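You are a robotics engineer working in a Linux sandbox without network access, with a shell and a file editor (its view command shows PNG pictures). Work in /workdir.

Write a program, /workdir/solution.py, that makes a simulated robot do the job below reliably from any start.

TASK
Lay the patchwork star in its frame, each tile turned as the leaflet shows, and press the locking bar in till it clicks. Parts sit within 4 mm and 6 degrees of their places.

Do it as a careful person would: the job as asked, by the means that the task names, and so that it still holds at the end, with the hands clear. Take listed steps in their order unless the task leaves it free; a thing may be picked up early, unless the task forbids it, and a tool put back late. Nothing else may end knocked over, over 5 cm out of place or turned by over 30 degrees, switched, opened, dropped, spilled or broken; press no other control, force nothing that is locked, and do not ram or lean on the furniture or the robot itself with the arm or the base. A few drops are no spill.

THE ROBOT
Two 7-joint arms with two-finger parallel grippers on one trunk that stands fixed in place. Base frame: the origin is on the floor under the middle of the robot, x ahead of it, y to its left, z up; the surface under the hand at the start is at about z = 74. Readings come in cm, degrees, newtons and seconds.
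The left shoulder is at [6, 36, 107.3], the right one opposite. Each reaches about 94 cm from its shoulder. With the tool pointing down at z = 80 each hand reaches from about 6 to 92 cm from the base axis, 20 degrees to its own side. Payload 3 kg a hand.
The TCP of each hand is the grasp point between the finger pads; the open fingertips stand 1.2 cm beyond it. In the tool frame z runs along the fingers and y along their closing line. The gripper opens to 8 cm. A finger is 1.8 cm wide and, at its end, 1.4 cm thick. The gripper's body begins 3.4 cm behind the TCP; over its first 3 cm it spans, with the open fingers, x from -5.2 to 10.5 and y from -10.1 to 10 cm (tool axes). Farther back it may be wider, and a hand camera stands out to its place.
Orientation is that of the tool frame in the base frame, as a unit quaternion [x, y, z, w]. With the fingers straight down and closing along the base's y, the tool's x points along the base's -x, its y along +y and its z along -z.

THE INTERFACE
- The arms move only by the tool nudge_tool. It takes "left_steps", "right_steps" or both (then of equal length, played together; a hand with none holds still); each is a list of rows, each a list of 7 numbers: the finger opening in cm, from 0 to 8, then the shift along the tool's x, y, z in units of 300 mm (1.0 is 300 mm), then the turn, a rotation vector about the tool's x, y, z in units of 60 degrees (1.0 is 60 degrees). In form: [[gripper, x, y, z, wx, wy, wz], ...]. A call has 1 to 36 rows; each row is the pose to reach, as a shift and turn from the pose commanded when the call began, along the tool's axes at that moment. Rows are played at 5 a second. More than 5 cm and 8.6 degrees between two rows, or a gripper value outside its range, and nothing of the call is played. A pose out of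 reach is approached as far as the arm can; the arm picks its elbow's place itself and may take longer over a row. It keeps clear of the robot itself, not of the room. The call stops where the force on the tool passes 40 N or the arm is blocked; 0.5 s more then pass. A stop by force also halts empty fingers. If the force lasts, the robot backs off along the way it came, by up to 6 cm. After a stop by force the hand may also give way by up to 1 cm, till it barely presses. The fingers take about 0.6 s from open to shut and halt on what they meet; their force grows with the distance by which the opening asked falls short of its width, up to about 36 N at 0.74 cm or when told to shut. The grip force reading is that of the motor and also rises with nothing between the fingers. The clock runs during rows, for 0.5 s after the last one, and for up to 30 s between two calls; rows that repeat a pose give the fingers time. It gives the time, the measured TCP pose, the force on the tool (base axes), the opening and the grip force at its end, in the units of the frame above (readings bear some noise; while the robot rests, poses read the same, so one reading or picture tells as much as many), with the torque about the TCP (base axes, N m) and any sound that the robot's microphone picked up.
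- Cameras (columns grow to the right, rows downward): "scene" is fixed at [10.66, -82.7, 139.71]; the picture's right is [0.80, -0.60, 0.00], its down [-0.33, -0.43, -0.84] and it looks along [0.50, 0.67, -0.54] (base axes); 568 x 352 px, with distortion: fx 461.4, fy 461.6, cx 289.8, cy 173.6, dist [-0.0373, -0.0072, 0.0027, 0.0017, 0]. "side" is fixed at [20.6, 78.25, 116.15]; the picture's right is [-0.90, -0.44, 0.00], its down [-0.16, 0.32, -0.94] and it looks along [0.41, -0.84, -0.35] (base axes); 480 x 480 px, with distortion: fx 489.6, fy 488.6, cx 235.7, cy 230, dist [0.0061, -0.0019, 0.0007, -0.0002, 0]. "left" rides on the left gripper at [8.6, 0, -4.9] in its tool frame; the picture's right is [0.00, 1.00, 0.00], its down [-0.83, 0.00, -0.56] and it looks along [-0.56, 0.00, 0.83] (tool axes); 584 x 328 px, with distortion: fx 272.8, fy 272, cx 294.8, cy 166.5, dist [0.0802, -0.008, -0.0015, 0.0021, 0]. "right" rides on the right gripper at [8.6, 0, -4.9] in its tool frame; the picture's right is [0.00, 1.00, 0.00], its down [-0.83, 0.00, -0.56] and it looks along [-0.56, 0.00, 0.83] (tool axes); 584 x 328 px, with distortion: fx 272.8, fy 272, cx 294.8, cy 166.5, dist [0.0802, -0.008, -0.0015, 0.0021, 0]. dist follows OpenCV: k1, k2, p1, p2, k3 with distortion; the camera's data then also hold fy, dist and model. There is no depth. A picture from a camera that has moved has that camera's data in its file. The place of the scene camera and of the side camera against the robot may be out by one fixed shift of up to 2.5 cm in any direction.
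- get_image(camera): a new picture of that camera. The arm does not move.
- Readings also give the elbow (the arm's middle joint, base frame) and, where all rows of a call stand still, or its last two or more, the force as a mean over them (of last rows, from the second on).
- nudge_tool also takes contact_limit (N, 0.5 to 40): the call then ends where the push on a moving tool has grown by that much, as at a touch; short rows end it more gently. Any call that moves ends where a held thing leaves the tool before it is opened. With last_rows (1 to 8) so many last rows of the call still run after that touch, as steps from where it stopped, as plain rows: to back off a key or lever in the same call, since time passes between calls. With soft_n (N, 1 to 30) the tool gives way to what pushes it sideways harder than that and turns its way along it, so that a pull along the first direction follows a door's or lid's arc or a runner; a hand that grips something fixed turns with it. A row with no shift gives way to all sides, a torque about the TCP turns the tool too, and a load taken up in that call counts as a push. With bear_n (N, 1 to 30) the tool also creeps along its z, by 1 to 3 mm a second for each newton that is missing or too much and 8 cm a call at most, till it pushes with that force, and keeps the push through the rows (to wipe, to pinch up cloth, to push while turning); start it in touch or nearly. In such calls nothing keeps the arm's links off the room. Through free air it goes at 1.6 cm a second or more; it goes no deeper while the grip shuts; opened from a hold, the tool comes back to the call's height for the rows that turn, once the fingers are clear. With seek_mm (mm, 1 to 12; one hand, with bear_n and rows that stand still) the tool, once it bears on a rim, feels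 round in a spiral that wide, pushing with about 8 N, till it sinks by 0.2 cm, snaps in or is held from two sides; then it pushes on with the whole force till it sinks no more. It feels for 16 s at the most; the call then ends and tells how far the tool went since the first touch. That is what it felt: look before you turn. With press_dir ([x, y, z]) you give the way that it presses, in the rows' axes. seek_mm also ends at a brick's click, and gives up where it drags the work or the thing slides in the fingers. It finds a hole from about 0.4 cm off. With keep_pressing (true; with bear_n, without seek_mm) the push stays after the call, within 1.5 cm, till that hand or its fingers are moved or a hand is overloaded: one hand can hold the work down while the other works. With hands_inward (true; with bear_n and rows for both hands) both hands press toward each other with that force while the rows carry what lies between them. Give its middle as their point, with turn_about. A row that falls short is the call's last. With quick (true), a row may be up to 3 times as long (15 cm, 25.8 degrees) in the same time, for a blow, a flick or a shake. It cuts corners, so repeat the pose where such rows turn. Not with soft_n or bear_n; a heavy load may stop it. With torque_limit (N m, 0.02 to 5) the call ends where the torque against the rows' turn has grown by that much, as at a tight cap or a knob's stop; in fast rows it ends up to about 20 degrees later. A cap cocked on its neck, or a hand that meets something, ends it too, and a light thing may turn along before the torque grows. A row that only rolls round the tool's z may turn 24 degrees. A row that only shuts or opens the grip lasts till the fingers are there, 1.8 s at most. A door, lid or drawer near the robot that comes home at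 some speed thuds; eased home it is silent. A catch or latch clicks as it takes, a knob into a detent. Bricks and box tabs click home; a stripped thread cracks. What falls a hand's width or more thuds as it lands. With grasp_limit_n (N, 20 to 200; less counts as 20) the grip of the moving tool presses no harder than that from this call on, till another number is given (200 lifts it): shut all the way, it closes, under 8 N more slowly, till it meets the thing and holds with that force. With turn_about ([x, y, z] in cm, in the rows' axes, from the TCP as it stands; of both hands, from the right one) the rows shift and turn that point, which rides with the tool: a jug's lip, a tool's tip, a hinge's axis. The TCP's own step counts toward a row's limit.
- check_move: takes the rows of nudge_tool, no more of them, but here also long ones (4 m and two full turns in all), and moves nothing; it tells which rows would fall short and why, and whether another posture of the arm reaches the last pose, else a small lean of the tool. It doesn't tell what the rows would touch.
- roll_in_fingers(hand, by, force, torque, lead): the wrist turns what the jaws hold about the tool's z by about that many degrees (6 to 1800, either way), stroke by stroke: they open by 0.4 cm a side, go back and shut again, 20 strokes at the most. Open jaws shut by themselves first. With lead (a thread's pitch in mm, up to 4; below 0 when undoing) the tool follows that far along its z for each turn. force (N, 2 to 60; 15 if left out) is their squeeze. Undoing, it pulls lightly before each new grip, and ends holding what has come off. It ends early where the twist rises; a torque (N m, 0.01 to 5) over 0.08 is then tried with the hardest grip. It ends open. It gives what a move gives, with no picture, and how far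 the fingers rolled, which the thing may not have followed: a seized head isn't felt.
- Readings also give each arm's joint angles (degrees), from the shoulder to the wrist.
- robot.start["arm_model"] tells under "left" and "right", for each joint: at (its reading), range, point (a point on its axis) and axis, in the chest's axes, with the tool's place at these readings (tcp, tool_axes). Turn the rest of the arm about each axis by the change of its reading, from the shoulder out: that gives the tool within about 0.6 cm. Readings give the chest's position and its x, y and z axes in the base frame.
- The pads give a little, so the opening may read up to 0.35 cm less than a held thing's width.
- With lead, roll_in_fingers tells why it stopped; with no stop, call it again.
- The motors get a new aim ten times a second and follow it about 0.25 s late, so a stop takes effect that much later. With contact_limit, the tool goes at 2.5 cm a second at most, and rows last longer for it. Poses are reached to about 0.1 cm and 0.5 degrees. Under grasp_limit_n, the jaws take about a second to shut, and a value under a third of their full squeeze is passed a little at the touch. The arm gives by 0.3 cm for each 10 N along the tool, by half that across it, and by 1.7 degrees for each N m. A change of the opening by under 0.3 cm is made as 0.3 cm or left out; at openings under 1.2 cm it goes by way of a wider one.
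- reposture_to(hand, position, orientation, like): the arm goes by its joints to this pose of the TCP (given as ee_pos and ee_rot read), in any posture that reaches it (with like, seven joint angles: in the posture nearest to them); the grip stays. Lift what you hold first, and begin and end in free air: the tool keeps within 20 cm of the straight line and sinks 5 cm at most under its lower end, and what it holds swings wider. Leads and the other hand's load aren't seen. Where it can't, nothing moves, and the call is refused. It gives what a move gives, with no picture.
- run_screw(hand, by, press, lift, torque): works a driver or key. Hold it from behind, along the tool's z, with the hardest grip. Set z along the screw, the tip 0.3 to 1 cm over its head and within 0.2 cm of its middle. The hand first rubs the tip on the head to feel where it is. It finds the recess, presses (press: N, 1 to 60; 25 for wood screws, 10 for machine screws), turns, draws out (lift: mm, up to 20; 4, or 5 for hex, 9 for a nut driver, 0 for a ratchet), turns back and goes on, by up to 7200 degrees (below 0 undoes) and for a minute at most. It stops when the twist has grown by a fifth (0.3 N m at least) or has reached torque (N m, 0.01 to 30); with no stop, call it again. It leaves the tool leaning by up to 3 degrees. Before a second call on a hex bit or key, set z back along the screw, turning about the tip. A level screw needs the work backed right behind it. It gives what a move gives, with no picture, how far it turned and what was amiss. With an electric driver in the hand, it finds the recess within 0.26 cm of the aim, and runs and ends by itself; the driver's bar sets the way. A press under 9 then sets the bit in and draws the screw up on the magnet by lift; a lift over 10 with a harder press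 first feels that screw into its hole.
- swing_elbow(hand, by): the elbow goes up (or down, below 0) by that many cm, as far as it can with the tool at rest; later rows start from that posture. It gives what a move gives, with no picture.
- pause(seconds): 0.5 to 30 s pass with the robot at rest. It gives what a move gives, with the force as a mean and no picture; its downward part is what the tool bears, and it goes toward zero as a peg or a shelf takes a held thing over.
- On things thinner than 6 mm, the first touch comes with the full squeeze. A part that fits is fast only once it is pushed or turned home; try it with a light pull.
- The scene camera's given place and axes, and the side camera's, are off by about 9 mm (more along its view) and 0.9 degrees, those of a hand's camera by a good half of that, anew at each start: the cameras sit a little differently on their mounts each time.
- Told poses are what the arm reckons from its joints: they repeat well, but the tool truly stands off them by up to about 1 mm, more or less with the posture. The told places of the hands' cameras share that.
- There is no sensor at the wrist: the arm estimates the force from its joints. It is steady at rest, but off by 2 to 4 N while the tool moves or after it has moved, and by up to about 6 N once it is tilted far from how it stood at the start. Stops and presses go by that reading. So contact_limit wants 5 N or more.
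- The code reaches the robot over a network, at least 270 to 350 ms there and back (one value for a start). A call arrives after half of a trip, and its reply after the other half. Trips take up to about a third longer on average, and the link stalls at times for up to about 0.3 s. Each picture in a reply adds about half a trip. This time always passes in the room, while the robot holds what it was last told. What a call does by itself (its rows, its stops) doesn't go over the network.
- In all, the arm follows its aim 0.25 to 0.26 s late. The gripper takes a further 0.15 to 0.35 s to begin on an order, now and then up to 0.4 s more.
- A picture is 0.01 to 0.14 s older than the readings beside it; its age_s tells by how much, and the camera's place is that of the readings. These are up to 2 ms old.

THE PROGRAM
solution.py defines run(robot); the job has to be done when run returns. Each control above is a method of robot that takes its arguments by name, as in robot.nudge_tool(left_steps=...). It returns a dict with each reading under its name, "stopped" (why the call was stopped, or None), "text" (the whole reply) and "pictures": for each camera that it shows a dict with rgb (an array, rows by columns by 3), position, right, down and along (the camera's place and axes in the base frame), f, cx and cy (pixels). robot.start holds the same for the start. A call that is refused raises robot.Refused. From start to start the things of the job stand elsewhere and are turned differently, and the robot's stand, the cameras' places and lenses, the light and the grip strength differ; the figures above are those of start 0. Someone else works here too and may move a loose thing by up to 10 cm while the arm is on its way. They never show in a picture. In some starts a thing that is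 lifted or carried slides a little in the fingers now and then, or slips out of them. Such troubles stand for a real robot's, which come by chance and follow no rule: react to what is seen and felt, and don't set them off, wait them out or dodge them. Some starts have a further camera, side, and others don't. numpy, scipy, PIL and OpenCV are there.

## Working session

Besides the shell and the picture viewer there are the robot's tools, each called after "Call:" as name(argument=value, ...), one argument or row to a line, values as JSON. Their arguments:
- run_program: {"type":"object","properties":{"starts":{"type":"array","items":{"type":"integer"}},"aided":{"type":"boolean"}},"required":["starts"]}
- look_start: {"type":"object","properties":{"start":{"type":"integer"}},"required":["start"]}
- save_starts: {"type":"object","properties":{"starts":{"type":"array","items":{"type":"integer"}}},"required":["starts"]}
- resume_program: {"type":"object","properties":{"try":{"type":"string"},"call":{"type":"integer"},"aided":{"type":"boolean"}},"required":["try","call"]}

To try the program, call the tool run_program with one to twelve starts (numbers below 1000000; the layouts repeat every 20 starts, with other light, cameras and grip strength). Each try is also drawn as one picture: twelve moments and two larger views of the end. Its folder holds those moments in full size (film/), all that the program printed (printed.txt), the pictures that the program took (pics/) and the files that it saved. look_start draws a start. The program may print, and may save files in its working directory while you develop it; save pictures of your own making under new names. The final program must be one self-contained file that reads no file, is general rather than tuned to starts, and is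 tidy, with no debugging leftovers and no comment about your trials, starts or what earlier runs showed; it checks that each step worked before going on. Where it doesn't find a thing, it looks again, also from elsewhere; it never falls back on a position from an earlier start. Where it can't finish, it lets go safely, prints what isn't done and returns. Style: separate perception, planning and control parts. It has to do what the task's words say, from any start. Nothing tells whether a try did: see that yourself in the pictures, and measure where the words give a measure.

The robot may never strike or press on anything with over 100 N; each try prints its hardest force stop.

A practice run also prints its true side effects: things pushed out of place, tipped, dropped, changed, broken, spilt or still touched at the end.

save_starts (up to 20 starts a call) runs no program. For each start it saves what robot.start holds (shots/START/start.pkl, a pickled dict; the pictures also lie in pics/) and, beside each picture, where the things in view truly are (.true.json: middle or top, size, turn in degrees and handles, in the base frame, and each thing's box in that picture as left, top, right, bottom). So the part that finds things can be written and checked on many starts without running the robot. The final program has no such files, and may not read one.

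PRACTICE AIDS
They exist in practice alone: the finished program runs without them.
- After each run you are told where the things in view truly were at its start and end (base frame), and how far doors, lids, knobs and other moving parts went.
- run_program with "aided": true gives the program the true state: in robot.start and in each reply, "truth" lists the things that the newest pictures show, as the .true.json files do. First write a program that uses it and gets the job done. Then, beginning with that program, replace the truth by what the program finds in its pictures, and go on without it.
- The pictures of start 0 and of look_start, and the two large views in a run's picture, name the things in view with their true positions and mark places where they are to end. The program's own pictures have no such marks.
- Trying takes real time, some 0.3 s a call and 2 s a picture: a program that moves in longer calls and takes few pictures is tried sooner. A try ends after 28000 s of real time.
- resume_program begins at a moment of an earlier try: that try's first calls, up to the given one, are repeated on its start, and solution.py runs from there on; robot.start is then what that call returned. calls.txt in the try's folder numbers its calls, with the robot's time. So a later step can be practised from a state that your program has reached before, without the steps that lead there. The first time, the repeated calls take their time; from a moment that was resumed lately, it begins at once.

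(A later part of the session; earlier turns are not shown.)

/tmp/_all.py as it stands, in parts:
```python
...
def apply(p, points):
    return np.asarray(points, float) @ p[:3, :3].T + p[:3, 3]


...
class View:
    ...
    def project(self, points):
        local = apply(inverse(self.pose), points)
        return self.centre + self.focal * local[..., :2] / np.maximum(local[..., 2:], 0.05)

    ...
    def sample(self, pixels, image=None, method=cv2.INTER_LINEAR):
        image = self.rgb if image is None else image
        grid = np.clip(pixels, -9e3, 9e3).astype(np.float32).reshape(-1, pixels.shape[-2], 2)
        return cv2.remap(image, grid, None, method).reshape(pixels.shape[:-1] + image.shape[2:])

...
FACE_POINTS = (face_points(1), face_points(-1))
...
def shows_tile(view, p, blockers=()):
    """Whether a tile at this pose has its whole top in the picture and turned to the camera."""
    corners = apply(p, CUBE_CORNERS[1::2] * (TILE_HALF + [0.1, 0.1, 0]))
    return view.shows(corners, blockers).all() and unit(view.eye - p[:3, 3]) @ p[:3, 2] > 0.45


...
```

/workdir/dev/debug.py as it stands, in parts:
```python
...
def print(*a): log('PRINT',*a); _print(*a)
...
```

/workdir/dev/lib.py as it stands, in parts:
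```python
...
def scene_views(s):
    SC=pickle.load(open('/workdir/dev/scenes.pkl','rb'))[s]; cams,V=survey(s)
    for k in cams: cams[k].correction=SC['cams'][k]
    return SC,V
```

```bash
cd /workdir; cat dev/v.py; sed -n 1,140p runs/008_start0/log.txt | cut -c1-260
```

```text
from lib import *
run=glob.glob('/workdir/runs/'+sys.argv[1]+'*')[0] if '/' not in sys.argv[1] else sys.argv[1]
idx=[int(i) for i in sys.argv[2].split(',')]; sc=float(sys.argv[3]) if len(sys.argv)>3 else 1.0
cams,V=views(run,only=idx); ims=[]
for i in idx:
    im=canvas(V[i],sc)[::-1,::-1].copy(); cv2.putText(im,str(i),(3,im.shape[0]-6),0,.6,(255,255,255),2); ims.append(im)
sheet(ims,cols=int(sys.argv[4]) if len(sys.argv)>4 else 2,flip=False)
  #2 3s r (45.00 -45.00 104.00 y0 t0) e [-0.01 -0.04  0.02] 0.1 F [-0.3 -0.6  0.5] gap 8.02/8.0 q7 -8/13  
  #4 5s l (46.00 12.00 104.00 y0 t15) e [-0.05 -0.01  0.03] 0.2 F [ 1.2  0.2 -0.1] gap 8.02/8.0 q7 24/31  
  #5 pic 0 left
  #7 9s l (70.00 16.00 104.00 y0 t15) e [ 0.03  0.02 -0.04] 0.2 F [ 1.3 -0.6 -2. ] gap 8.02/8.0 q7 18/18  
  #8 pic 1 left
  #10 12s l (70.00 42.00 104.00 y0 t15) e [-0.06  0.01  0.04] 0.2 F [ 1.2  0.5 -0.3] gap 8.02/8.0 q7 -4/-6  
  #11 pic 2 left
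  #13 16s l (52.00 40.00 104.00 y0 t15) e [-0.02  0.01 -0.06] 0.2 F [ 1.8  1.2 -1.6] gap 8.02/8.0 q7 -4/-5  
  #14 pic 3 left
  #16 18s l (45.00 45.00 104.00 y0 t0) e [-0.03 -0.02  0.05] 0.4 F [ 2.3 -0.7 -1.7] gap 8.02/8.0 q7 -12/-13  
  #18 22s r (46.00 -12.00 104.00 y0 t15) e [-0.02 -0.03  0.06] 0.2 F [ 0.4 -0.4 -0.3] gap 8.02/8.0 q7 24/-31  
  #19 pic 4 right
  #21 25s r (70.00 -16.00 104.00 y0 t15) e [-0.03  0.02 -0.06] 0.2 F [ 1.6 -0.3  0.2] gap 8.02/8.0 q7 17/-18  
  #22 pic 5 right
  #24 29s r (70.00 -42.00 104.00 y0 t15) e [0.01 0.07 0.01] 0.2 F [ 0.5 -0.4 -0.2] gap 8.02/8.0 q7 -5/6  
  #25 pic 6 right
  #27 32s r (52.00 -40.00 104.00 y0 t15) e [-0.04  0.01 -0.02] 0.2 F [ 1.7  0.4 -0.2] gap 8.02/8.0 q7 -4/5  
  #28 pic 7 right
  #30 48s r (62.99 -34.22 89.38 y2 t20) e [-0.05  0.05  0.01] 0.3 F [ 0.8 -1.6  1.2] gap 8.02/8.0 q7 -0/0  
  #31 pic 8 right
  #33 53s r (70.05 -35.63 88.32 y-88 t12) e [ 0.02  0.02 -0.03] 0.2 F [ 0.5 -0.4  0.5] gap 8.02/8.0 q7 71/-85  
  #34 pic 9 right
  #36 58s r (71.63 -33.95 88.32 y2 t12) e [-0.01  0.06  0.02] 0.3 F [ 0.9 -0.2  0.1] gap 8.02/8.0 q7 1/-0  
  #37 pic 10 right
  #39 62s r (69.93 -31.77 88.22 y92 t15) e [0.02 0.02 0.04] 0.2 F [ 1.1 -1.2  0.6] gap 8.02/8.0 q7 -67/84  
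  #40 pic 11 right
  #42 66s r (67.15 -33.59 89.96 y172 t20) e [ 0.03 -0.02  0.03] 0.4 F [ 0.3 -0.4  1.5] gap 8.02/8.0 q7 -141/168  
  #43 pic 12 right
  #46 74s r (45.00 -45.00 104.00 y0 t0) e [0.03 0.05 0.  ] 0.3 F [ 1.1 -1.2  0. ] gap 8.02/8.0 q7 -23/13  
  #48 77s l (63.22 20.80 89.38 y-15 t20) e [ 0.01 -0.03  0.  ] 0.3 F [ 1.2  0.8 -0.7] gap 8.02/8.0 q7 6/0  
  #49 pic 13 left
  #51 82s l (70.42 20.57 88.32 y75 t12) e [-0.04  0.01  0.03] 0.2 F [ 0.3 -0.2 -0.3] gap 8.02/8.0 q7 75/85  
  #52 pic 14 left
  #54 87s l (71.57 18.58 88.32 y-15 t12) e [-0.03  0.02 -0.05] 0.1 F [ 1.2  0.8 -0.7] gap 8.02/8.0 q7 3/0  
  #55 pic 15 left
  #57 92s l (69.43 16.85 88.22 y-105 t15) e [ 0.01 -0.03  0.05] 0.2 F [ 1.1 -0.6 -0.3] gap 8.02/8.0 q7 -66/-84  
  #58 pic 16 left
  #60 96s l (67.13 19.24 89.96 y175 t20) e [-0.02  0.01  0.02] 0.2 F [ 2.2 -1.4  0.1] gap 8.02/8.0 q7 -137/-167  
  #61 pic 17 left
track_frame -> True (67.29 -8.95 75.87 y-0.1 t0.0)
survey -> tz 74.02 frame (67.29 -8.95 75.87 y-0.1 t0.0) leaflet (83.73 -14.78 74.02 y-1.9 t0.0) bar (73.75 -52.70 76.02 y12.0 t0.0)
sta(67.29 -33.76 75.89 y3.4 t0.0) sta(73.10 19.59 75.94 y69.5 t0.0) pin(65.97 -41.21 75.90 y-158.9 t0.0) sta(67.11 -25.78 75.91 y175.1 t0.0) pin(68.51 26.70 75.94 y83.7 t0.0) pla(78.02 -32.32 75.89 y75.3 t0.0) pla(59.19 -34.70 75.91 y11.5 t0.0) sta(69.00 9.80 
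bring_tile ======== the plain tile of row 1, place 1 attempt 0
approach left plain (49.33 6.53 74.94 y13.0 t0.0) cost 0.0 open 5.7
  #62 check left hand would fall short: row 25, 26, 27 (row 25: joint 7 at its end (1 is at the shoulder); short by 0.2 cm and 71.0 degrees; another posture of the arm reaches the last pose)
approach left plain (49.33 6.53 74.94 y13.0 t0.0) cost 0.0 open 5.7
  #64 129s l (49.33 6.53 80.19 y-167 t0) e [-0.06  0.02 -0.01] 0.2 F [ 2.3 -0.3 -1.2] gap 5.70/5.7 q7 -108/-133  
  #65 pic 18 left
update_tiles -> pla(49.34 6.45 74.88 y13.4 t0.0)
  #66 131s l (49.34 6.45 80.13 y-167 t0) e [-0.01 -0.01 -0.04] 0.3 F [ 1.7 -0.1 -1.2] gap 5.70/5.7 q7 -108/-133  
  #67 134s l (49.34 6.45 75.63 y-167 t0) e [-0.02  0.02 -0.01] 0.3 F [1.4 0.2 0.4] gap 5.70/5.7 q7 -104/-133  
  #68 135s l (49.34 6.45 75.63 y-167 t0) e [-0.02  0.02 -0.01] 0.3 F [ 1.7  0.7 -0.2] gap 4.33/3.5 q7 -104/-132  
  #69 138s l (49.34 6.45 80.22 y-167 t0) e [-0.06  0.01 -0.03] 0.3 F [ 1.2 -0.4 -1.4] gap 4.33/3.5 q7 -108/-132  
  #70 pic 19 left
measure_held -> None was [ 0.   -0.    0.75] z-axis [-0.  0. -1.] x-axis [ 1. -0. -0.]
  #72 142s l (71.93 -2.84 80.25 y-90 t0) e [-0.01  0.01 -0.05] 0.2 F [ 0.5  1.7 -1.5] gap 4.33/3.5 q7 -52/-60  
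  #73 pic 20 left
measure_held -> None was [ 0.   -0.    0.75] z-axis [-0.  0. -1.] x-axis [ 1. -0. -0.]
track_frame -> True (67.40 -9.00 75.86 y-0.0 t0.0)
  #74 144s l (72.02 -2.88 80.23 y-90 t0) e [-0.01 -0.02 -0.03] 0.3 F [ 0.8  1.5 -1. ] gap 4.33/3.5 q7 -52/-60  
  #75 146s l (72.02 -2.88 77.88 y-90 t0) e [-0.03 -0.08 -0.02] 0.3 F [ 1.7  0.9 -0.8] gap 4.33/3.5 q7 -52/-60  
  #76 148s l (72.02 -2.28 77.88 y-90 t0) e [-0.04  0.01 -0.01] 0.3 F [ 2.7 -2.7 -1.1] gap 4.33/3.5 q7 -52/-60  
  #77 149s l (72.02 -2.28 77.53 y-90 t0) e [-0.01 -0.01 -0.01] 0.3 F [ 2.7 -0.1 -0.7] gap 4.33/3.5 q7 -52/-60  
  #78 151s l (72.02 -2.28 77.53 y-90 t0) e [-0.01 -0.01 -0.  ] 0.3 F [ 2.6  0.  -0.5] gap 5.05/5.0 q7 -52/-60  
  #79 152s l (72.02 -2.28 79.73 y-90 t0) e [ 0.01  0.   -0.03] 0.3 F [ 2.6  0.1 -1.7] gap 5.05/5.0 q7 -52/-60  
  #80 154s l (67.82 -2.28 79.76 y-90 t0) e [-0.   -0.06 -0.03] 0.3 F [ 0.8  1.3 -0.3] gap 0.00/0.0 q7 -49/-59  
  #81 156s l (67.82 -2.28 77.76 y-90 t0) e [-0.03 -0.01 -0.04] 0.3 F [ 2.2 -0.9  0.1] gap 0.00/0.0 q7 -49/-59  
  #82 158s l (70.52 -2.28 77.75 y-90 t0) e [-0.   -0.02 -0.02] 0.3 F [ 0.3  0.  -0.5] gap 0.00/0.0 q7 -51/-60  
  #83 160s l (70.12 -2.28 80.75 y-90 t0) e [ 0.01  0.04 -0.03] 0.3 F [ 2.9 -1.4  0.5] gap 0.00/0.0 q7 -51/-60  
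  #85 162s l (74.12 -2.47 86.62 y-90 t0) e [-0.05 -0.02 -0.03] 0.3 F [1.2 0.7 0.2] gap 7.98/8.0 q7 -54/-61  
  #86 pic 21 left
track_frame -> True (67.43 -8.97 75.85 y-0.0 t0.1)
measure_laid -> off [0.01 0.  ] -0.2
bring_tile ======== the star tile of row 1, place 2 attempt 0
approach left star (69.00 9.80 75.94 y86.7 t0.0) cost 0.0 open 5.7
  #88 166s l (69.00 9.80 81.19 y-93 t0) e [-0.04  0.07  0.01] 0.2 F [ 0.9 -1.2 -1.5] gap 5.66/5.7 q7 -60/-71  
  #89 pic 22 left
update_tiles -> sta(73.10 19.59 75.94 y69.5 t0.0) sta(67.10 14.83 75.91 y90.3 t0.0)
  #91 169s l (69.03 10.29 94.13 y-93 t12) e [-0.06  0.01 -0.01] 0.1 F [ 1.2 -0.3 -1.7] gap 7.98/8.0 q7 -57/-69  
  #92 pic 23 left
update_tiles -> sta(73.10 19.59 75.94 y69.5 t0.0) pin(68.51 26.70 75.94 y83.7 t0.0) sta(81.01 17.72 75.92 y-157.2 t0.0) sta(67.13 14.89 75.92 y90.3 t0.0)
PRINT the star tile of row 1, place 2: the tile was not where it had been seen
bring_tile ======== the star tile of row 1, place 2 attempt 1
approach left star (67.13 14.89 75.92 y90.3 t0.0) cost 0.0 open 5.7
  #94 173s l (67.13 14.89 81.17 y-90 t0) e [-0.02  0.03 -0.01] 0.1 F [ 1.5  0.3 -1.6] gap 5.66/5.7 q7 -60/-71  
  #95 pic 24 left
update_tiles -> sta(73.17 19.57 75.91 y69.5 t0.0) pin(68.51 26.70 75.94 y83.7 t0.0) sta(67.37 13.78 74.87 y90.1 t6.1)
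PRINT the star tile of row 1, place 2: seen from near, the grip had no room
bring_tile ======== the star tile of row 1, place 2 attempt 2
approach left star (73.17 19.57 75.91 y69.5 t0.0) cost 0.0 open 5.7
  #97 176s l (73.17 19.57 81.16 y-111 t0) e [ 0.01  0.05 -0.02] 0.3 F [ 1.5 -0.1  0.1] gap 5.66/5.7 q7 -85/-97  
  #98 pic 25 left
update_tiles -> sta(73.10 19.54 75.90 y69.3 t0.0) pin(68.51 26.70 75.94 y83.7 t0.0) sta(81.02 17.63 75.90 y-157.2 t0.0) sta(67.37 13.78 74.87 y90.1 t6.1)
  #99 178s l (73.10 19.54 81.15 y-111 t0) e [ 0.02 -0.01 -0.  ] 0.3 F [ 2.1 -0.2 -0.2] gap 5.66/5.7 q7 -85/-97  
  #100 181s l (73.10 19.54 76.65 y-111 t0) e [ 0.06  0.03 -0.01] 0.3 F [0.4 0.2 1.3] gap 5.66/5.7 q7 -84/-97  
  #101 183s l (73.10 19.54 76.65 y-111 t0) e [ 0.06  0.04 -0.01] 0.3 F [0.5 0.3 1.4] gap 4.33/3.5 q7 -84/-97  
  #102 185s l (73.10 19.54 80.20 y-111 t0) e [-0.   -0.07 -0.02] 0.3 F [ 3.  -0.4 -2.1] gap 4.33/3.5 q7 -85/-97  
  #103 pic 26 left
measure_held -> None was [0.   0.   0.75] z-axis [-0. -0. -1.] x-axis [ 1.  0. -0.]
  #105 188s l (72.05 -7.28 80.22 y-90 t0) e [-0.05 -0.02 -0.03] 0.2 F [ 0.   1.7 -0.9] gap 4.33/3.5 q7 -51/-57  
  #106 pic 27 left
measure_held -> None was [0.   0.   0.75] z-axis [-0. -0. -1.] x-axis [ 1.  0. -0.]
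track_frame -> True (67.42 -8.98 75.82 y0.0 t0.1)
  #107 191s l (72.05 -7.29 80.20 y-90 t0) e [-0.05  0.01 -0.01] 0.2 F [ 0.   1.8 -1. ] gap 4.33/3.5 q7 -51/-57  
  #108 193s l (72.05 -7.29 77.85 y-90 t0) e [-0.04 -0.01 -0.05] 0.2 F [ 1.6 -0.2 -0.2] gap 4.33/3.5 q7 -51/-57  
  #109 194s l (72.05 -6.69 77.85 y-90 t0) e [-0.04  0.04 -0.03] 0.2 F [ 1.  -0.8 -1.1] gap 4.33/3.5 q7 -52/-57  
  #110 196s l (72.05 -6.69 77.50 y-90 t0) e [-0.03  0.04 -0.03] 0.2 F [ 1.8 -0.4 -0.3] gap 4.33/3.5 q7 -52/-57  
  #111 198s l (72.05 -6.69 77.50 y-90 t0) e [-0.03  0.04 -0.02] 0.2 F [ 1.8 -0.4 -0.2] gap 5.02/5.0 q7 -52/-57  
  #112 200s l (72.05 -6.69 79.70 y-90 t0) e [-0.03  0.01 -0.02] 0.3 F [ 0.4 -0.7 -2.6] gap 5.02/5.0 q7 -51/-57  
  #113 201s l (67.85 -6.69 79.72 y-90 t0) e [-0.02  0.01 -0.  ] 0.1 F [ 2.5 -0.8 -0.5] gap 0.00/0.0 q7 -47/-55  
  #114 203s l (67.85 -6.69 77.72 y-90 t0) e [-0.06 -0.02 -0.01] 0.1 F [1.1 0.  0. ] gap 0.00/0.0 q7 -47/-55  
  #115 206s l (70.55 -6.69 77.72 y-90 t0) e [-0.04 -0.02 -0.03] 0.1 F [ 0.5 -1.2 -1.2] gap 0.00/0.0 q7 -50/-57  
  #116 207s l (70.15 -6.69 80.72 y-90 t0) e [-0.02  0.02  0.04] 0.1 F [ 0.1  0.5 -0.7] gap 0.00/0.0 q7 -49/-56  
  #118 209s l (74.14 -4.82 86.41 y-90 t12) e [ 0.01  0.06 -0.  ] 0.2 F [ 0.6 -0.4 -0.8] gap 7.98/8.0 q7 -58/-63  
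  #119 pic 28 left
track_frame -> True (67.41 -8.99 75.82 y-0.1 t0.1)
measure_laid -> off [0.  0.1] -0.0
bring_tile ======== the star tile of row 1, place 3 attempt 0
approach right star (67.11 -25.78 75.91 y175.1 t0.0) cost 0.0 open 5.7
  #121 215s l (45.00 45.00 104.02 y0 t0) e [-0.06  0.08  0.02] 0.2 F [ 1.4 -2.  -1.6] gap 7.98/8.0 q7 -15/-13  
  #123 219s r (67.11 -25.78 81.16 y-95 t0) e [ 0.02  0.06 -0.01] 0.4 F [ 0.4 -0.1  0.5] gap 5.70/5.7 q7 117/-104  
  #124 pic 29 right
update_tiles -> sta(67.29 -33.76 75.89 y3.4 t0.0) sta(67.12 -25.77 75.89 y175.1 t0.0) pla(78.02 -32.32 75.89 y75.3 t0.0) pla(59.19 -34.70 75.91 y11.5 t0.0) sta(75.84 -25.83 75.91 y-3.8 t0.0)
  #125 222s r (67.12 -25.77 81.14 y-95 t0) e [ 0.    0.02 -0.02] 0.4 F [0.5 0.1 0.9] gap 5.70/5.7 q7 116/-104  
  #126 225s r (67.12 -25.77 76.64 y-95 t0) e [-0.02  0.04  0.02] 0.4 F [ 0.8 -0.4  0.7] gap 5.70/5.7 q7 106/-104  
  #127 226s r (67.12 -25.77 76.64 y-95 t0) e [-0.02  0.01  0.01] 0.4 F [ 1.1 -0.3  0.3] gap 4.33/3.5 q7 106/-104  
  #128 228s r (67.12 -25.77 80.17 y-95 t0) e [-0.01  0.04 -0.02] 0.4 F [ 0.2 -0.1  0.8] gap 4.33/3.5 q7 106/-104  
  #129 pic 30 right
measure_held -> [-0.02 -0.01  0.59] z-axis [ 0.01  0.   -1.  ] x-axis [-0. -1. -0.] was [-0.    0.    0.75] z-axis [-0. -0. -1.] x-axis [-0. -1. -0.]
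  #131 231s r (72.04 -11.71 80.04 y-90 t1) e [-0.11  0.02 -0.02] 0.3 F [ 0.5 -0.9 -0.4] gap 4.33/3.5 q7 112/-110  
  #132 pic 31 right
measure_held -> [ 0.06 -0.01  0.55] z-axis [ 0.01 -0.   -1.  ] x-axis [ 0. -1.  0.] was [-0.02 -0.01  0.59] z-axis [ 0.01  0.   -1.  ] x-axis [-0. -1. -0.]
track_frame -> True (67.41 -8.99 75.82 y-0.1 t0.1)
  #133 233s r (72.04 -11.79 80.00 y-90 t1) e [-0.02  0.03 -0.03] 0.1 F [ 0.7 -0.8 -0.3] gap 4.33/3.5 q7 112/-110  
  #134 235s r (72.04 -11.79 77.65 y-90 t1) e [-0.06  0.05  0.  ] 0.1 F [-0.3  0.   0.2] gap 4.33/3.5 q7 110/-110  
  #135 237s r (72.04 -11.19 77.65 y-90 t1) e [-0.03  0.07  0.  ] 0.1 F [ 0.4 -0.9 -0.5] gap 4.33/3.5 q7 111/-111  
  #136 239s r (72.04 -11.19 77.30 y-90 t1) e [-0.01  0.07  0.16] 0.2 F [ 0.7 -0.8  2.7] gap 4.33/3.5 q7 111/-111  
  #137 240s r (72.04 -11.19 77.30 y-90 t1) e [-0.02  0.05 -0.03] 0.2 F [ 1.2 -1.2  0.2] gap 5.05/5.0 q7 111/-111  
  #138 242s r (72.04 -11.19 79.50 y-90 t1) e [-0.03  0.04  0.01] 0.2 F [ 1.1 -0.9 -0.2] gap 5.05/5.0 q7 111/-111  
  #139 244s r (67.83 -11.12 79.73 y-90 t1) e [-0.02  0.03  0.01] 0.3 F [ 0.9 -0.2  0.6] gap 0.00/0.0 q7 110/-112  
```

View /workdir/start0/pics/000_scene.png

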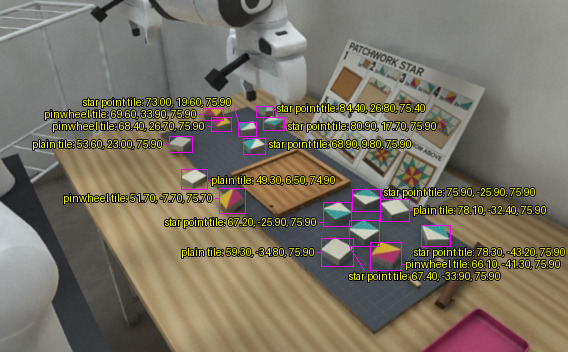

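```bash
cd /workdir/dev; python3 v.py 008_start0 24,65,96,19,26,30 1.2 2; grep -n "pic 65\|pic 96" -A3 ../runs/008_start0/log.txt | cut -c1-250
```

```text
384:  #344 pic 65 left
385-update_tiles -> 
386-  #346 588s l (85.37 27.03 93.09 y-176 t12) e [ 0.02 -0.1  -0.03] 0.3 F [ 2.5  0.5 -1.8] gap 7.94/8.0 q7 -154/-169  
387-  #347 pic 66 left
--
558:  #493 pic 96 left
559-update_tiles -> 
560-  #495 832s l (66.49 14.76 94.11 y90 t12) e [-0.11 -0.05  0.04] 0.2 F [ 1.8  1.8 -1.8] gap 8.02/8.0 q7 97/107  
561-  #496 pic 97 left
```

View /workdir/view/sheet.png

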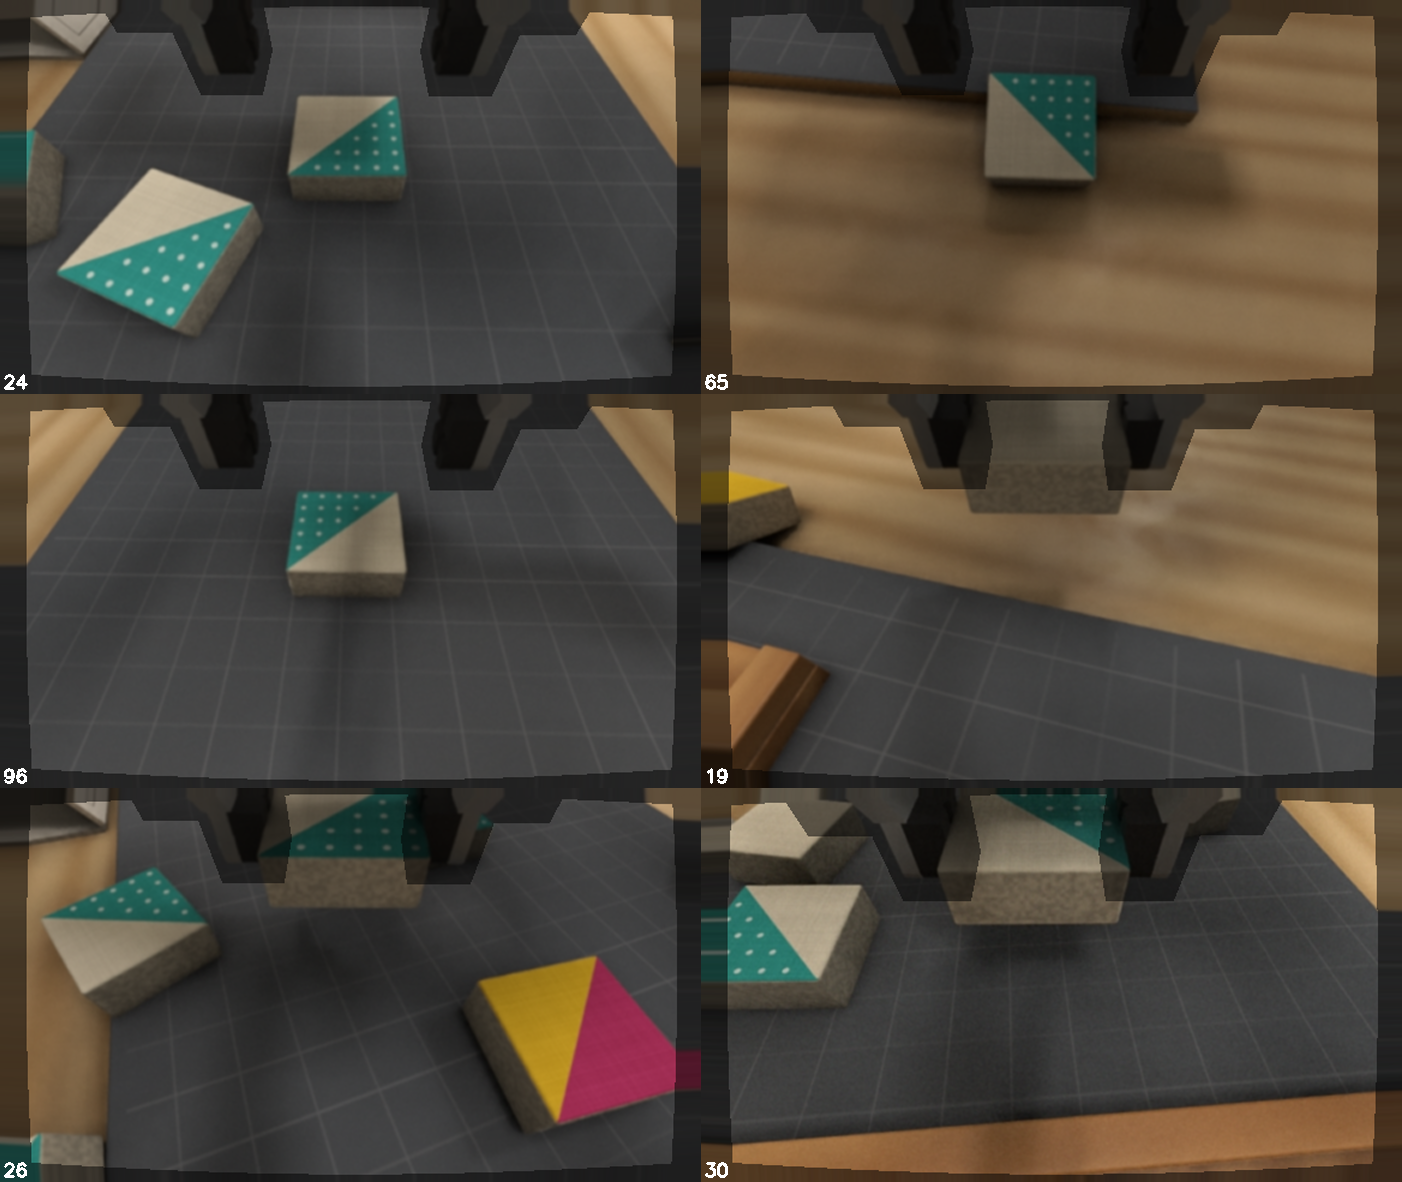

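```bash
cd /workdir/dev; cat > t12.py <<'E'
from lib import *
rows=[]
for s in range(0,20):
    SC,V=scene_views(s); sc=SC['scene'] if 'scene' in SC else None
    if s==0: print(SC.keys())
    tiles=sc.loose if sc else SC['loose']
    R={'left':[], 'right':[]}
    for i,v in enumerate(V):
        for t in tiles:
            kind,p=(t.kind,t.pose) if hasattr(t,'kind') else t
            if kind=='pinwheel' or not shows_tile(v,p): continue
            c=np.median(v.sample(v.project(apply(p,FACE_POINTS[1]))),0)
            rows.append((s,c[2]/c[0],c[1]/c[0],c[1]/v.light))
R=np.array(rows)
for s in range(20):
    r=R[R[:,0]==s]; print(s,len(r),'b/r',np.percentile(r[:,1],[2,50,98]),'g/r',np.percentile(r[:,2],[2,50,98]),'bright',np.percentile(r[:,3],[2,50,98]))
E
python3 t12.py; grep -n "measure_held\|left the tool\|PRINT" ../runs/008_start7/log.txt | cut -c1-200 | head -60
```

```text
dict_keys(['tz', 'frame', 'leaflet', 'mat', 'tray', 'bar', 'tiles', 'cams'])
55:measure_held -> None was [0.   0.   0.75] z-axis [-0.  0. -1.] x-axis [-0. -1.  0.]
58:measure_held -> None was [0.   0.   0.75] z-axis [-0.  0. -1.] x-axis [-0. -1.  0.]
87:measure_held -> [0.14 0.01 0.58] z-axis [ 0.02 -0.   -1.  ] x-axis [-1.   -0.   -0.02] was [-0.    0.    0.75] z-axis [-0.  0. -1.] x-axis [-1.  0.  0.]
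90:measure_held -> None was [0.14 0.01 0.58] z-axis [ 0.02 -0.   -1.  ] x-axis [-1.   -0.   -0.02]
111:PRINT the star tile of row 1, place 3: seen from near, the grip had no room
122:measure_held -> [ 0.05 -0.01  0.53] z-axis [ 0. -0. -1.] x-axis [ 0. -1.  0.] was [ 0.   -0.    0.75] z-axis [-0.  0. -1.] x-axis [-0. -1.  0.]
125:measure_held -> [ 0.07 -0.    0.51] z-axis [ 0. -0. -1.] x-axis [ 0. -1.  0.] was [ 0.05 -0.01  0.53] z-axis [ 0. -0. -1.] x-axis [ 0. -1.  0.]
151:measure_held -> None was [0.   0.   0.75] z-axis [-0. -0. -1.] x-axis [-1.  0.  0.]
154:measure_held -> None was [0.   0.   0.75] z-axis [-0. -0. -1.] x-axis [-1.  0.  0.]
180:measure_held -> None was [ 0.   -0.    0.75] z-axis [-0. -0. -1.] x-axis [ 1. -0. -0.]
183:measure_held -> [0.1  0.01 0.63] z-axis [ 0.02  0.   -1.  ] x-axis [1.   0.   0.02] was [ 0.   -0.    0.75] z-axis [-0. -0. -1.] x-axis [ 1. -0. -0.]
209:measure_held -> None was [ 0.   -0.    0.75] z-axis [-0.  0. -1.] x-axis [-1.  0.  0.]
212:measure_held -> [0.13 0.01 0.66] z-axis [ 0.01 -0.   -1.  ] x-axis [-1.   -0.   -0.01] was [ 0.   -0.    0.75] z-axis [-0.  0. -1.] x-axis [-1.  0.  0.]
239:measure_held -> [-0.39  0.    0.97] z-axis [ 0.43 -0.   -0.9 ] x-axis [ 0. -1.  0.] was [-0.43  0.    0.92] z-axis [ 0.42  0.   -0.91] x-axis [-0. -1.  0.]
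242:measure_held -> [-0.38  0.    0.98] z-axis [ 0.42 -0.   -0.91] x-axis [ 0. -1.  0.] was [-0.39  0.    0.97] z-axis [ 0.43 -0.   -0.9 ] x-axis [ 0. -1.  0.]
270:measure_held -> [ 0.11 -0.01  0.67] z-axis [ 0.02  0.   -1.  ] x-axis [-0. -1. -0.] was [0.   0.   0.75] z-axis [-0. -0. -1.] x-axis [-0. -1. -0.]
271:  #251 433s r (72.49 -11.03 80.13 y90 t1) e [  5.99 -18.52   0.08] 67.6 F [ 1.3 -0.5  0.6] gap 3.51/3.5 q7 -5/17 stopped in row 4 (right hand): the held thing left the tool; the commanded pose is 
276:PRINT the star tile of row 2, place 4: the tile slipped out of the fingers
287:measure_held -> [ 0.11 -0.02  0.58] z-axis [ 0.01  0.   -1.  ] x-axis [-0. -1. -0.] was [-0.    0.    0.75] z-axis [-0.  0. -1.] x-axis [-0. -1.  0.]
290:measure_held -> [ 0.17 -0.    0.54] z-axis [ 0.01  0.   -1.  ] x-axis [-0. -1. -0.] was [ 0.11 -0.02  0.58] z-axis [ 0.01  0.   -1.  ] x-axis [-0. -1. -0.]
317:measure_held -> None was [0.   0.   0.75] z-axis [-0. -0. -1.] x-axis [ 0. -1. -0.]
320:measure_held -> None was [0.   0.   0.75] z-axis [-0. -0. -1.] x-axis [ 0. -1. -0.]
344:PRINT the pinwheel tile of row 3, place 2: the tile was not where it had been seen
353:PRINT the pinwheel tile of row 3, place 2: the tile was not where it had been seen
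362:PRINT the pinwheel tile of row 3, place 2: the tile was not where it had been seen
371:PRINT the pinwheel tile of row 3, place 2: the tile was not where it had been seen
380:PRINT the pinwheel tile of row 3, place 2: the tile was not where it had been seen
389:PRINT the pinwheel tile of row 3, place 2: the tile was not where it had been seen
398:PRINT the pinwheel tile of row 3, place 2: the tile was not where it had been seen
407:PRINT the pinwheel tile of row 3, place 2: the tile was not where it had been seen
418:measure_held -> [0.38 0.01 1.09] z-axis [-0.49  0.08 -0.87] x-axis [-0.87 -0.05  0.49] was [0.26 0.   0.91] z-axis [-0.59  0.16 -0.79] x-axis [-0.8  -0.03  0.6 ]
420:measure_held -> [0.59 0.04 1.  ] z-axis [-0.48  0.08 -0.88] x-axis [-0.88  0.02  0.48] was [0.38 0.01 1.09] z-axis [-0.49  0.08 -0.87] x-axis [-0.87 -0.05  0.49]
436:measure_held -> None was [ 0.   -0.    0.75] z-axis [-0.  0. -1.] x-axis [-0. -1.  0.]
439:measure_held -> None was [ 0.   -0.    0.75] z-axis [-0.  0. -1.] x-axis [-0. -1.  0.]
466:measure_held -> [-0.91 -0.06  1.45] z-axis [ 0.54  0.42 -0.72] x-axis [ 0.84 -0.2   0.51] was [-0.66  0.    1.42] z-axis [ 0.56  0.32 -0.77] x-axis [ 0.83 -0.23  0.51]
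468:measure_held -> [-0.9  -0.02  1.34] z-axis [ 0.59  0.33 -0.73] x-axis [ 0.81 -0.24  0.54] was [-0.91 -0.06  1.45] z-axis [ 0.54  0.42 -0.72] x-axis [ 0.84 -0.2   0.51]
484:measure_held -> [0.01 0.01 0.55] z-axis [ 0.01 -0.   -1.  ] x-axis [1.   0.   0.01] was [-0.    0.    0.75] z-axis [-0.  0. -1.] x-axis [ 1. -0. -0.]
487:measure_held -> [0.07 0.   0.51] z-axis [ 0.01  0.   -1.  ] x-axis [1.   0.   0.01] was [0.01 0.01 0.55] z-axis [ 0.01 -0.   -1.  ] x-axis [1.   0.   0.01]
503:measure_held -> [-0.02  0.01  0.56] z-axis [ 0.01 -0.   -1.  ] x-axis [1.   0.   0.01] was [-0.    0.    0.75] z-axis [-0.  0. -1.] x-axis [ 1. -0. -0.]
506:measure_held -> [0.05 0.   0.52] z-axis [ 0.01 -0.   -1.  ] x-axis [1.   0.   0.01] was [-0.02  0.01  0.56] z-axis [ 0.01 -0.   -1.  ] x-axis [1.   0.   0.01]
522:measure_held -> [0.   0.01 0.53] z-axis [ 0.01 -0.   -1.  ] x-axis [1.   0.   0.01] was [ 0.   -0.    0.75] z-axis [-0.  0. -1.] x-axis [ 1. -0. -0.]
525:measure_held -> [0.12 0.01 0.47] z-axis [-0. -0. -1.] x-axis [ 1.  0. -0.] was [0.   0.01 0.53] z-axis [ 0.01 -0.   -1.  ] x-axis [1.   0.   0.01]
541:measure_held -> [0.02 0.01 0.55] z-axis [ 0.01 -0.   -1.  ] x-axis [1.   0.   0.01] was [0.   0.   0.75] z-axis [-0.  0. -1.] x-axis [ 1. -0. -0.]
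544:measure_held -> [0.1  0.01 0.51] z-axis [ 0.01 -0.   -1.  ] x-axis [1.   0.   0.01] was [0.02 0.01 0.55] z-axis [ 0.01 -0.   -1.  ] x-axis [1.   0.   0.01]
560:measure_held -> [0.05 0.01 0.57] z-axis [ 0.01  0.   -1.  ] x-axis [1.   0.   0.01] was [-0.    0.    0.75] z-axis [-0. -0. -1.] x-axis [ 1. -0. -0.]
563:measure_held -> [0.13 0.01 0.53] z-axis [-0.  0. -1.] x-axis [ 1.  0. -0.] was [0.05 0.01 0.57] z-axis [ 0.01  0.   -1.  ] x-axis [1.   0.   0.01]
579:measure_held -> [0.02 0.01 0.53] z-axis [ 0.  0. -1.] x-axis [1. 0. 0.] was [-0.    0.    0.75] z-axis [-0. -0. -1.] x-axis [ 1.  0. -0.]
582:measure_held -> [0.07 0.   0.5 ] z-axis [ 0.  0. -1.] x-axis [ 1. -0.  0.] was [0.02 0.01 0.53] z-axis [ 0.  0. -1.] x-axis [1. 0. 0.]
598:measure_held -> [0.03 0.01 0.54] z-axis [ 0.01 -0.   -1.  ] x-axis [1.   0.   0.01] was [-0.   -0.    0.75] z-axis [-0.  0. -1.] x-axis [ 1. -0. -0.]
601:measure_held -> [0.11 0.01 0.49] z-axis [ 0. -0. -1.] x-axis [1. 0. 0.] was [0.03 0.01 0.54] z-axis [ 0.01 -0.   -1.  ] x-axis [1.   0.   0.01]
604:  #512 811s r (81.73 -37.13 76.47 y-109 t1) e [-0.06 -0.04  1.77] 0.2 F [ 0.  -0.2  1.5] gap 3.55/3.5 q7 106/-109 stopped in row 5 (right hand): the held thing left the tool; the commanded pose is
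609:PRINT the pinwheel tile of row 3, place 3: the tile slipped out of the fingers
620:measure_held -> [0.02 0.01 0.63] z-axis [ 0.  0. -1.] x-axis [1. 0. 0.] was [0.   0.   0.75] z-axis [-0. -0. -1.] x-axis [ 1.  0. -0.]
623:measure_held -> [0.08 0.   0.59] z-axis [-0.  0. -1.] x-axis [ 1. -0. -0.] was [0.02 0.01 0.63] z-axis [ 0.  0. -1.] x-axis [1. 0. 0.]
639:measure_held -> [0.06 0.01 0.6 ] z-axis [ 0.02 -0.   -1.  ] x-axis [1.   0.   0.02] was [0.   0.   0.75] z-axis [-0.  0. -1.] x-axis [ 1. -0. -0.]
642:measure_held -> [0.12 0.   0.57] z-axis [ 0.02 -0.   -1.  ] x-axis [1.   0.   0.02] was [0.06 0.01 0.6 ] z-axis [ 0.02 -0.   -1.  ] x-axis [1.   0.   0.02]
658:measure_held -> [0.09 0.01 0.59] z-axis [ 0. -0. -1.] x-axis [1. 0. 0.] was [0.   0.   0.75] z-axis [-0. -0. -1.] x-axis [ 1. -0. -0.]
661:measure_held -> [0.13 0.   0.56] z-axis [ 0. -0. -1.] x-axis [1. 0. 0.] was [0.09 0.01 0.59] z-axis [ 0. -0. -1.] x-axis [1. 0. 0.]
677:measure_held -> [0.05 0.01 0.61] z-axis [ 0.01  0.   -1.  ] x-axis [1.   0.   0.01] was [-0.    0.    0.75] z-axis [-0. -0. -1.] x-axis [ 1. -0. -0.]
680:measure_held -> [0.14 0.01 0.56] z-axis [ 0.  0. -1.] x-axis [1. 0. 0.] was [0.05 0.01 0.61] z-axis [ 0.01  0.   -1.  ] x-axis [1.   0.   0.01]Traceback (most recent call last):
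  File "/workdir/dev/t12.py", line 6, in <module>
    tiles=sc.loose if sc else SC['loose']
                              ~~^^^^^^^^^
KeyError: 'loose'
```

```bash
cd /workdir/dev; sed -i "s/SC\['loose'\]/SC['tiles']/" t12.py; python3 t12.py; sed -n 268,285p ../runs/008_start7/log.txt | cut -c1-330; python3 v.py 008_start7 $(grep -B2 "pinwheel tile of row 3, place 2: the tile was not" ../runs/008_start7/log.txt | grep -o "pic [0-9]*" | head -1 | cut -d' ' -f2 | awk '{print $1-1","$1}') 1.2
```

```text
dict_keys(['tz', 'frame', 'leaflet', 'mat', 'tray', 'bar', 'tiles', 'cams'])
0 56 b/r [0.78 0.79 0.81] g/r [0.92 0.93 0.94] bright [2.16 2.55 2.94]
1 88 b/r [0.77 0.8  0.87] g/r [0.92 0.93 0.98] bright [1.07 2.64 3.04]
2 54 b/r [0.78 0.79 0.83] g/r [0.92 0.93 0.95] bright [2.07 2.52 2.96]
3 60 b/r [0.77 0.79 0.85] g/r [0.92 0.93 0.95] bright [1.97 2.52 2.98]
4 52 b/r [0.77 0.79 0.83] g/r [0.91 0.92 0.94] bright [1.94 2.48 2.74]
5 70 b/r [0.78 0.83 0.94] g/r [0.92 0.94 1.  ] bright [2.13 2.38 2.65]
6 62 b/r [0.77 0.81 0.92] g/r [0.92 0.94 0.96] bright [1.02 2.57 3.  ]
7 68 b/r [0.78 0.81 0.86] g/r [0.92 0.94 0.95] bright [1.79 2.49 2.72]
8 55 b/r [0.78 0.8  0.82] g/r [0.92 0.93 0.96] bright [2.02 2.52 2.78]
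9 64 b/r [0.78 0.8  0.95] g/r [0.92 0.93 0.99] bright [1.31 2.57 2.79]
10 57 b/r [0.76 0.81 0.88] g/r [0.91 0.93 0.95] bright [1.93 2.4  2.61]
11 68 b/r [0.78 0.82 0.89] g/r [0.92 0.95 1.01] bright [2.01 2.45 2.73]
12 57 b/r [0.77 0.79 0.84] g/r [0.92 0.93 0.94] bright [2.04 2.54 2.88]
13 64 b/r [0.77 0.79 0.84] g/r [0.91 0.92 0.93] bright [2.13 2.55 2.85]
14 76 b/r [0.78 0.8  0.99] g/r [0.92 0.93 1.  ] bright [0.97 2.4  2.74]
15 62 b/r [0.77 0.8  0.87] g/r [0.91 0.93 0.99] bright [2.22 2.55 2.73]
16 73 b/r [0.77 0.84 0.95] g/r [0.92 0.96 1.  ] bright [1.86 2.49 2.82]
17 73 b/r [0.78 0.85 0.89] g/r [0.92 0.94 0.97] bright [1.59 2.33 2.57]
18 85 b/r [0.76 0.79 0.88] g/r [0.91 0.92 0.96] bright [1.39 2.52 2.81]
19 70 b/r [0.78 0.8  0.87] g/r [0.92 0.93 0.98] bright [2.16 2.58 2.74]
  #248 431s r (80.77 -36.64 80.19 y-4 t0) e [ 0.01 -0.02  0.09] 0.3 F [ 0.2  0.2 -0.2] gap 4.37/3.5 q7 12/-3  
  #249 pic 48 right
measure_held -> [ 0.11 -0.01  0.67] z-axis [ 0.02  0.   -1.  ] x-axis [-0. -1. -0.] was [0.   0.   0.75] z-axis [-0. -0. -1.] x-axis [-0. -1. -0.]
  #251 433s r (72.49 -11.03 80.13 y90 t1) e [  5.99 -18.52   0.08] 67.6 F [ 1.3 -0.5  0.6] gap 3.51/3.5 q7 -5/17 stopped in row 4 (right hand): the held thing left the tool; the commanded pose is now the measured one 
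  #252 435s r (78.48 -29.55 83.21 y22 t0) e [-0.04 -0.01 -0.02] 0.2 F [ 0.5 -0.4  1.1] gap 3.51/3.5 q7 -6/17  
  #254 437s r (78.02 -29.74 95.02 y22 t12) e [-0.02  0.09  0.04] 0.2 F [0.2 1.6 0.1] gap 7.96/8.0 q7 -9/17  
  #255 pic 49 right
update_tiles -> pin(87.91 -36.21 75.53 y71.2 t21.7) pla(91.68 -24.09 73.68 y95.0 t47.3) sta(80.19 -34.86 75.92 y-87.4 t0.0)
PRINT the star tile of row 2, place 4: the tile slipped out of the fingers
bring_tile ======== the star tile of row 2, place 4 attempt 1
approach right star (80.19 -34.86 75.92 y-87.4 t0.0) cost 0.0 open 5.7
  #257 440s r (80.19 -34.86 81.17 y3 t0) e [-0.05  0.   -0.02] 0.2 F [ 0.2 -0.8 -0.3] gap 5.66/5.7 q7 7/2  
  #258 pic 50 right
update_tiles -> pin(87.91 -36.21 75.53 y71.2 t21.7) sta(80.24 -34.83 75.92 y-87.3 t0.0)
  #259 443s r (80.24 -34.83 81.17 y3 t0) e [ 0.03 -0.03 -0.02] 0.3 F [-0.3  0.7  0.6] gap 5.66/5.7 q7 7/2  
  #260 446s r (80.24 -34.83 76.67 y3 t0) e [0.03 0.02 0.06] 0.2 F [-0.1  0.9  1.1] gap 5.66/5.7 q7 7/2  
  #261 447s r (80.24 -34.83 76.67 y3 t0) e [ 0.04  0.03 -0.03] 0.2 F [0.6 0.1 0.5] gap 4.33/3.5 q7 7/2  
  #262 449s r (80.24 -34.83 80.19 y3 t0) e [ 0.02  0.05 -0.  ] 0.2 F [ 0.4 -0.9 -0.7] gap 4.33/3.5 q7 7/2  
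```

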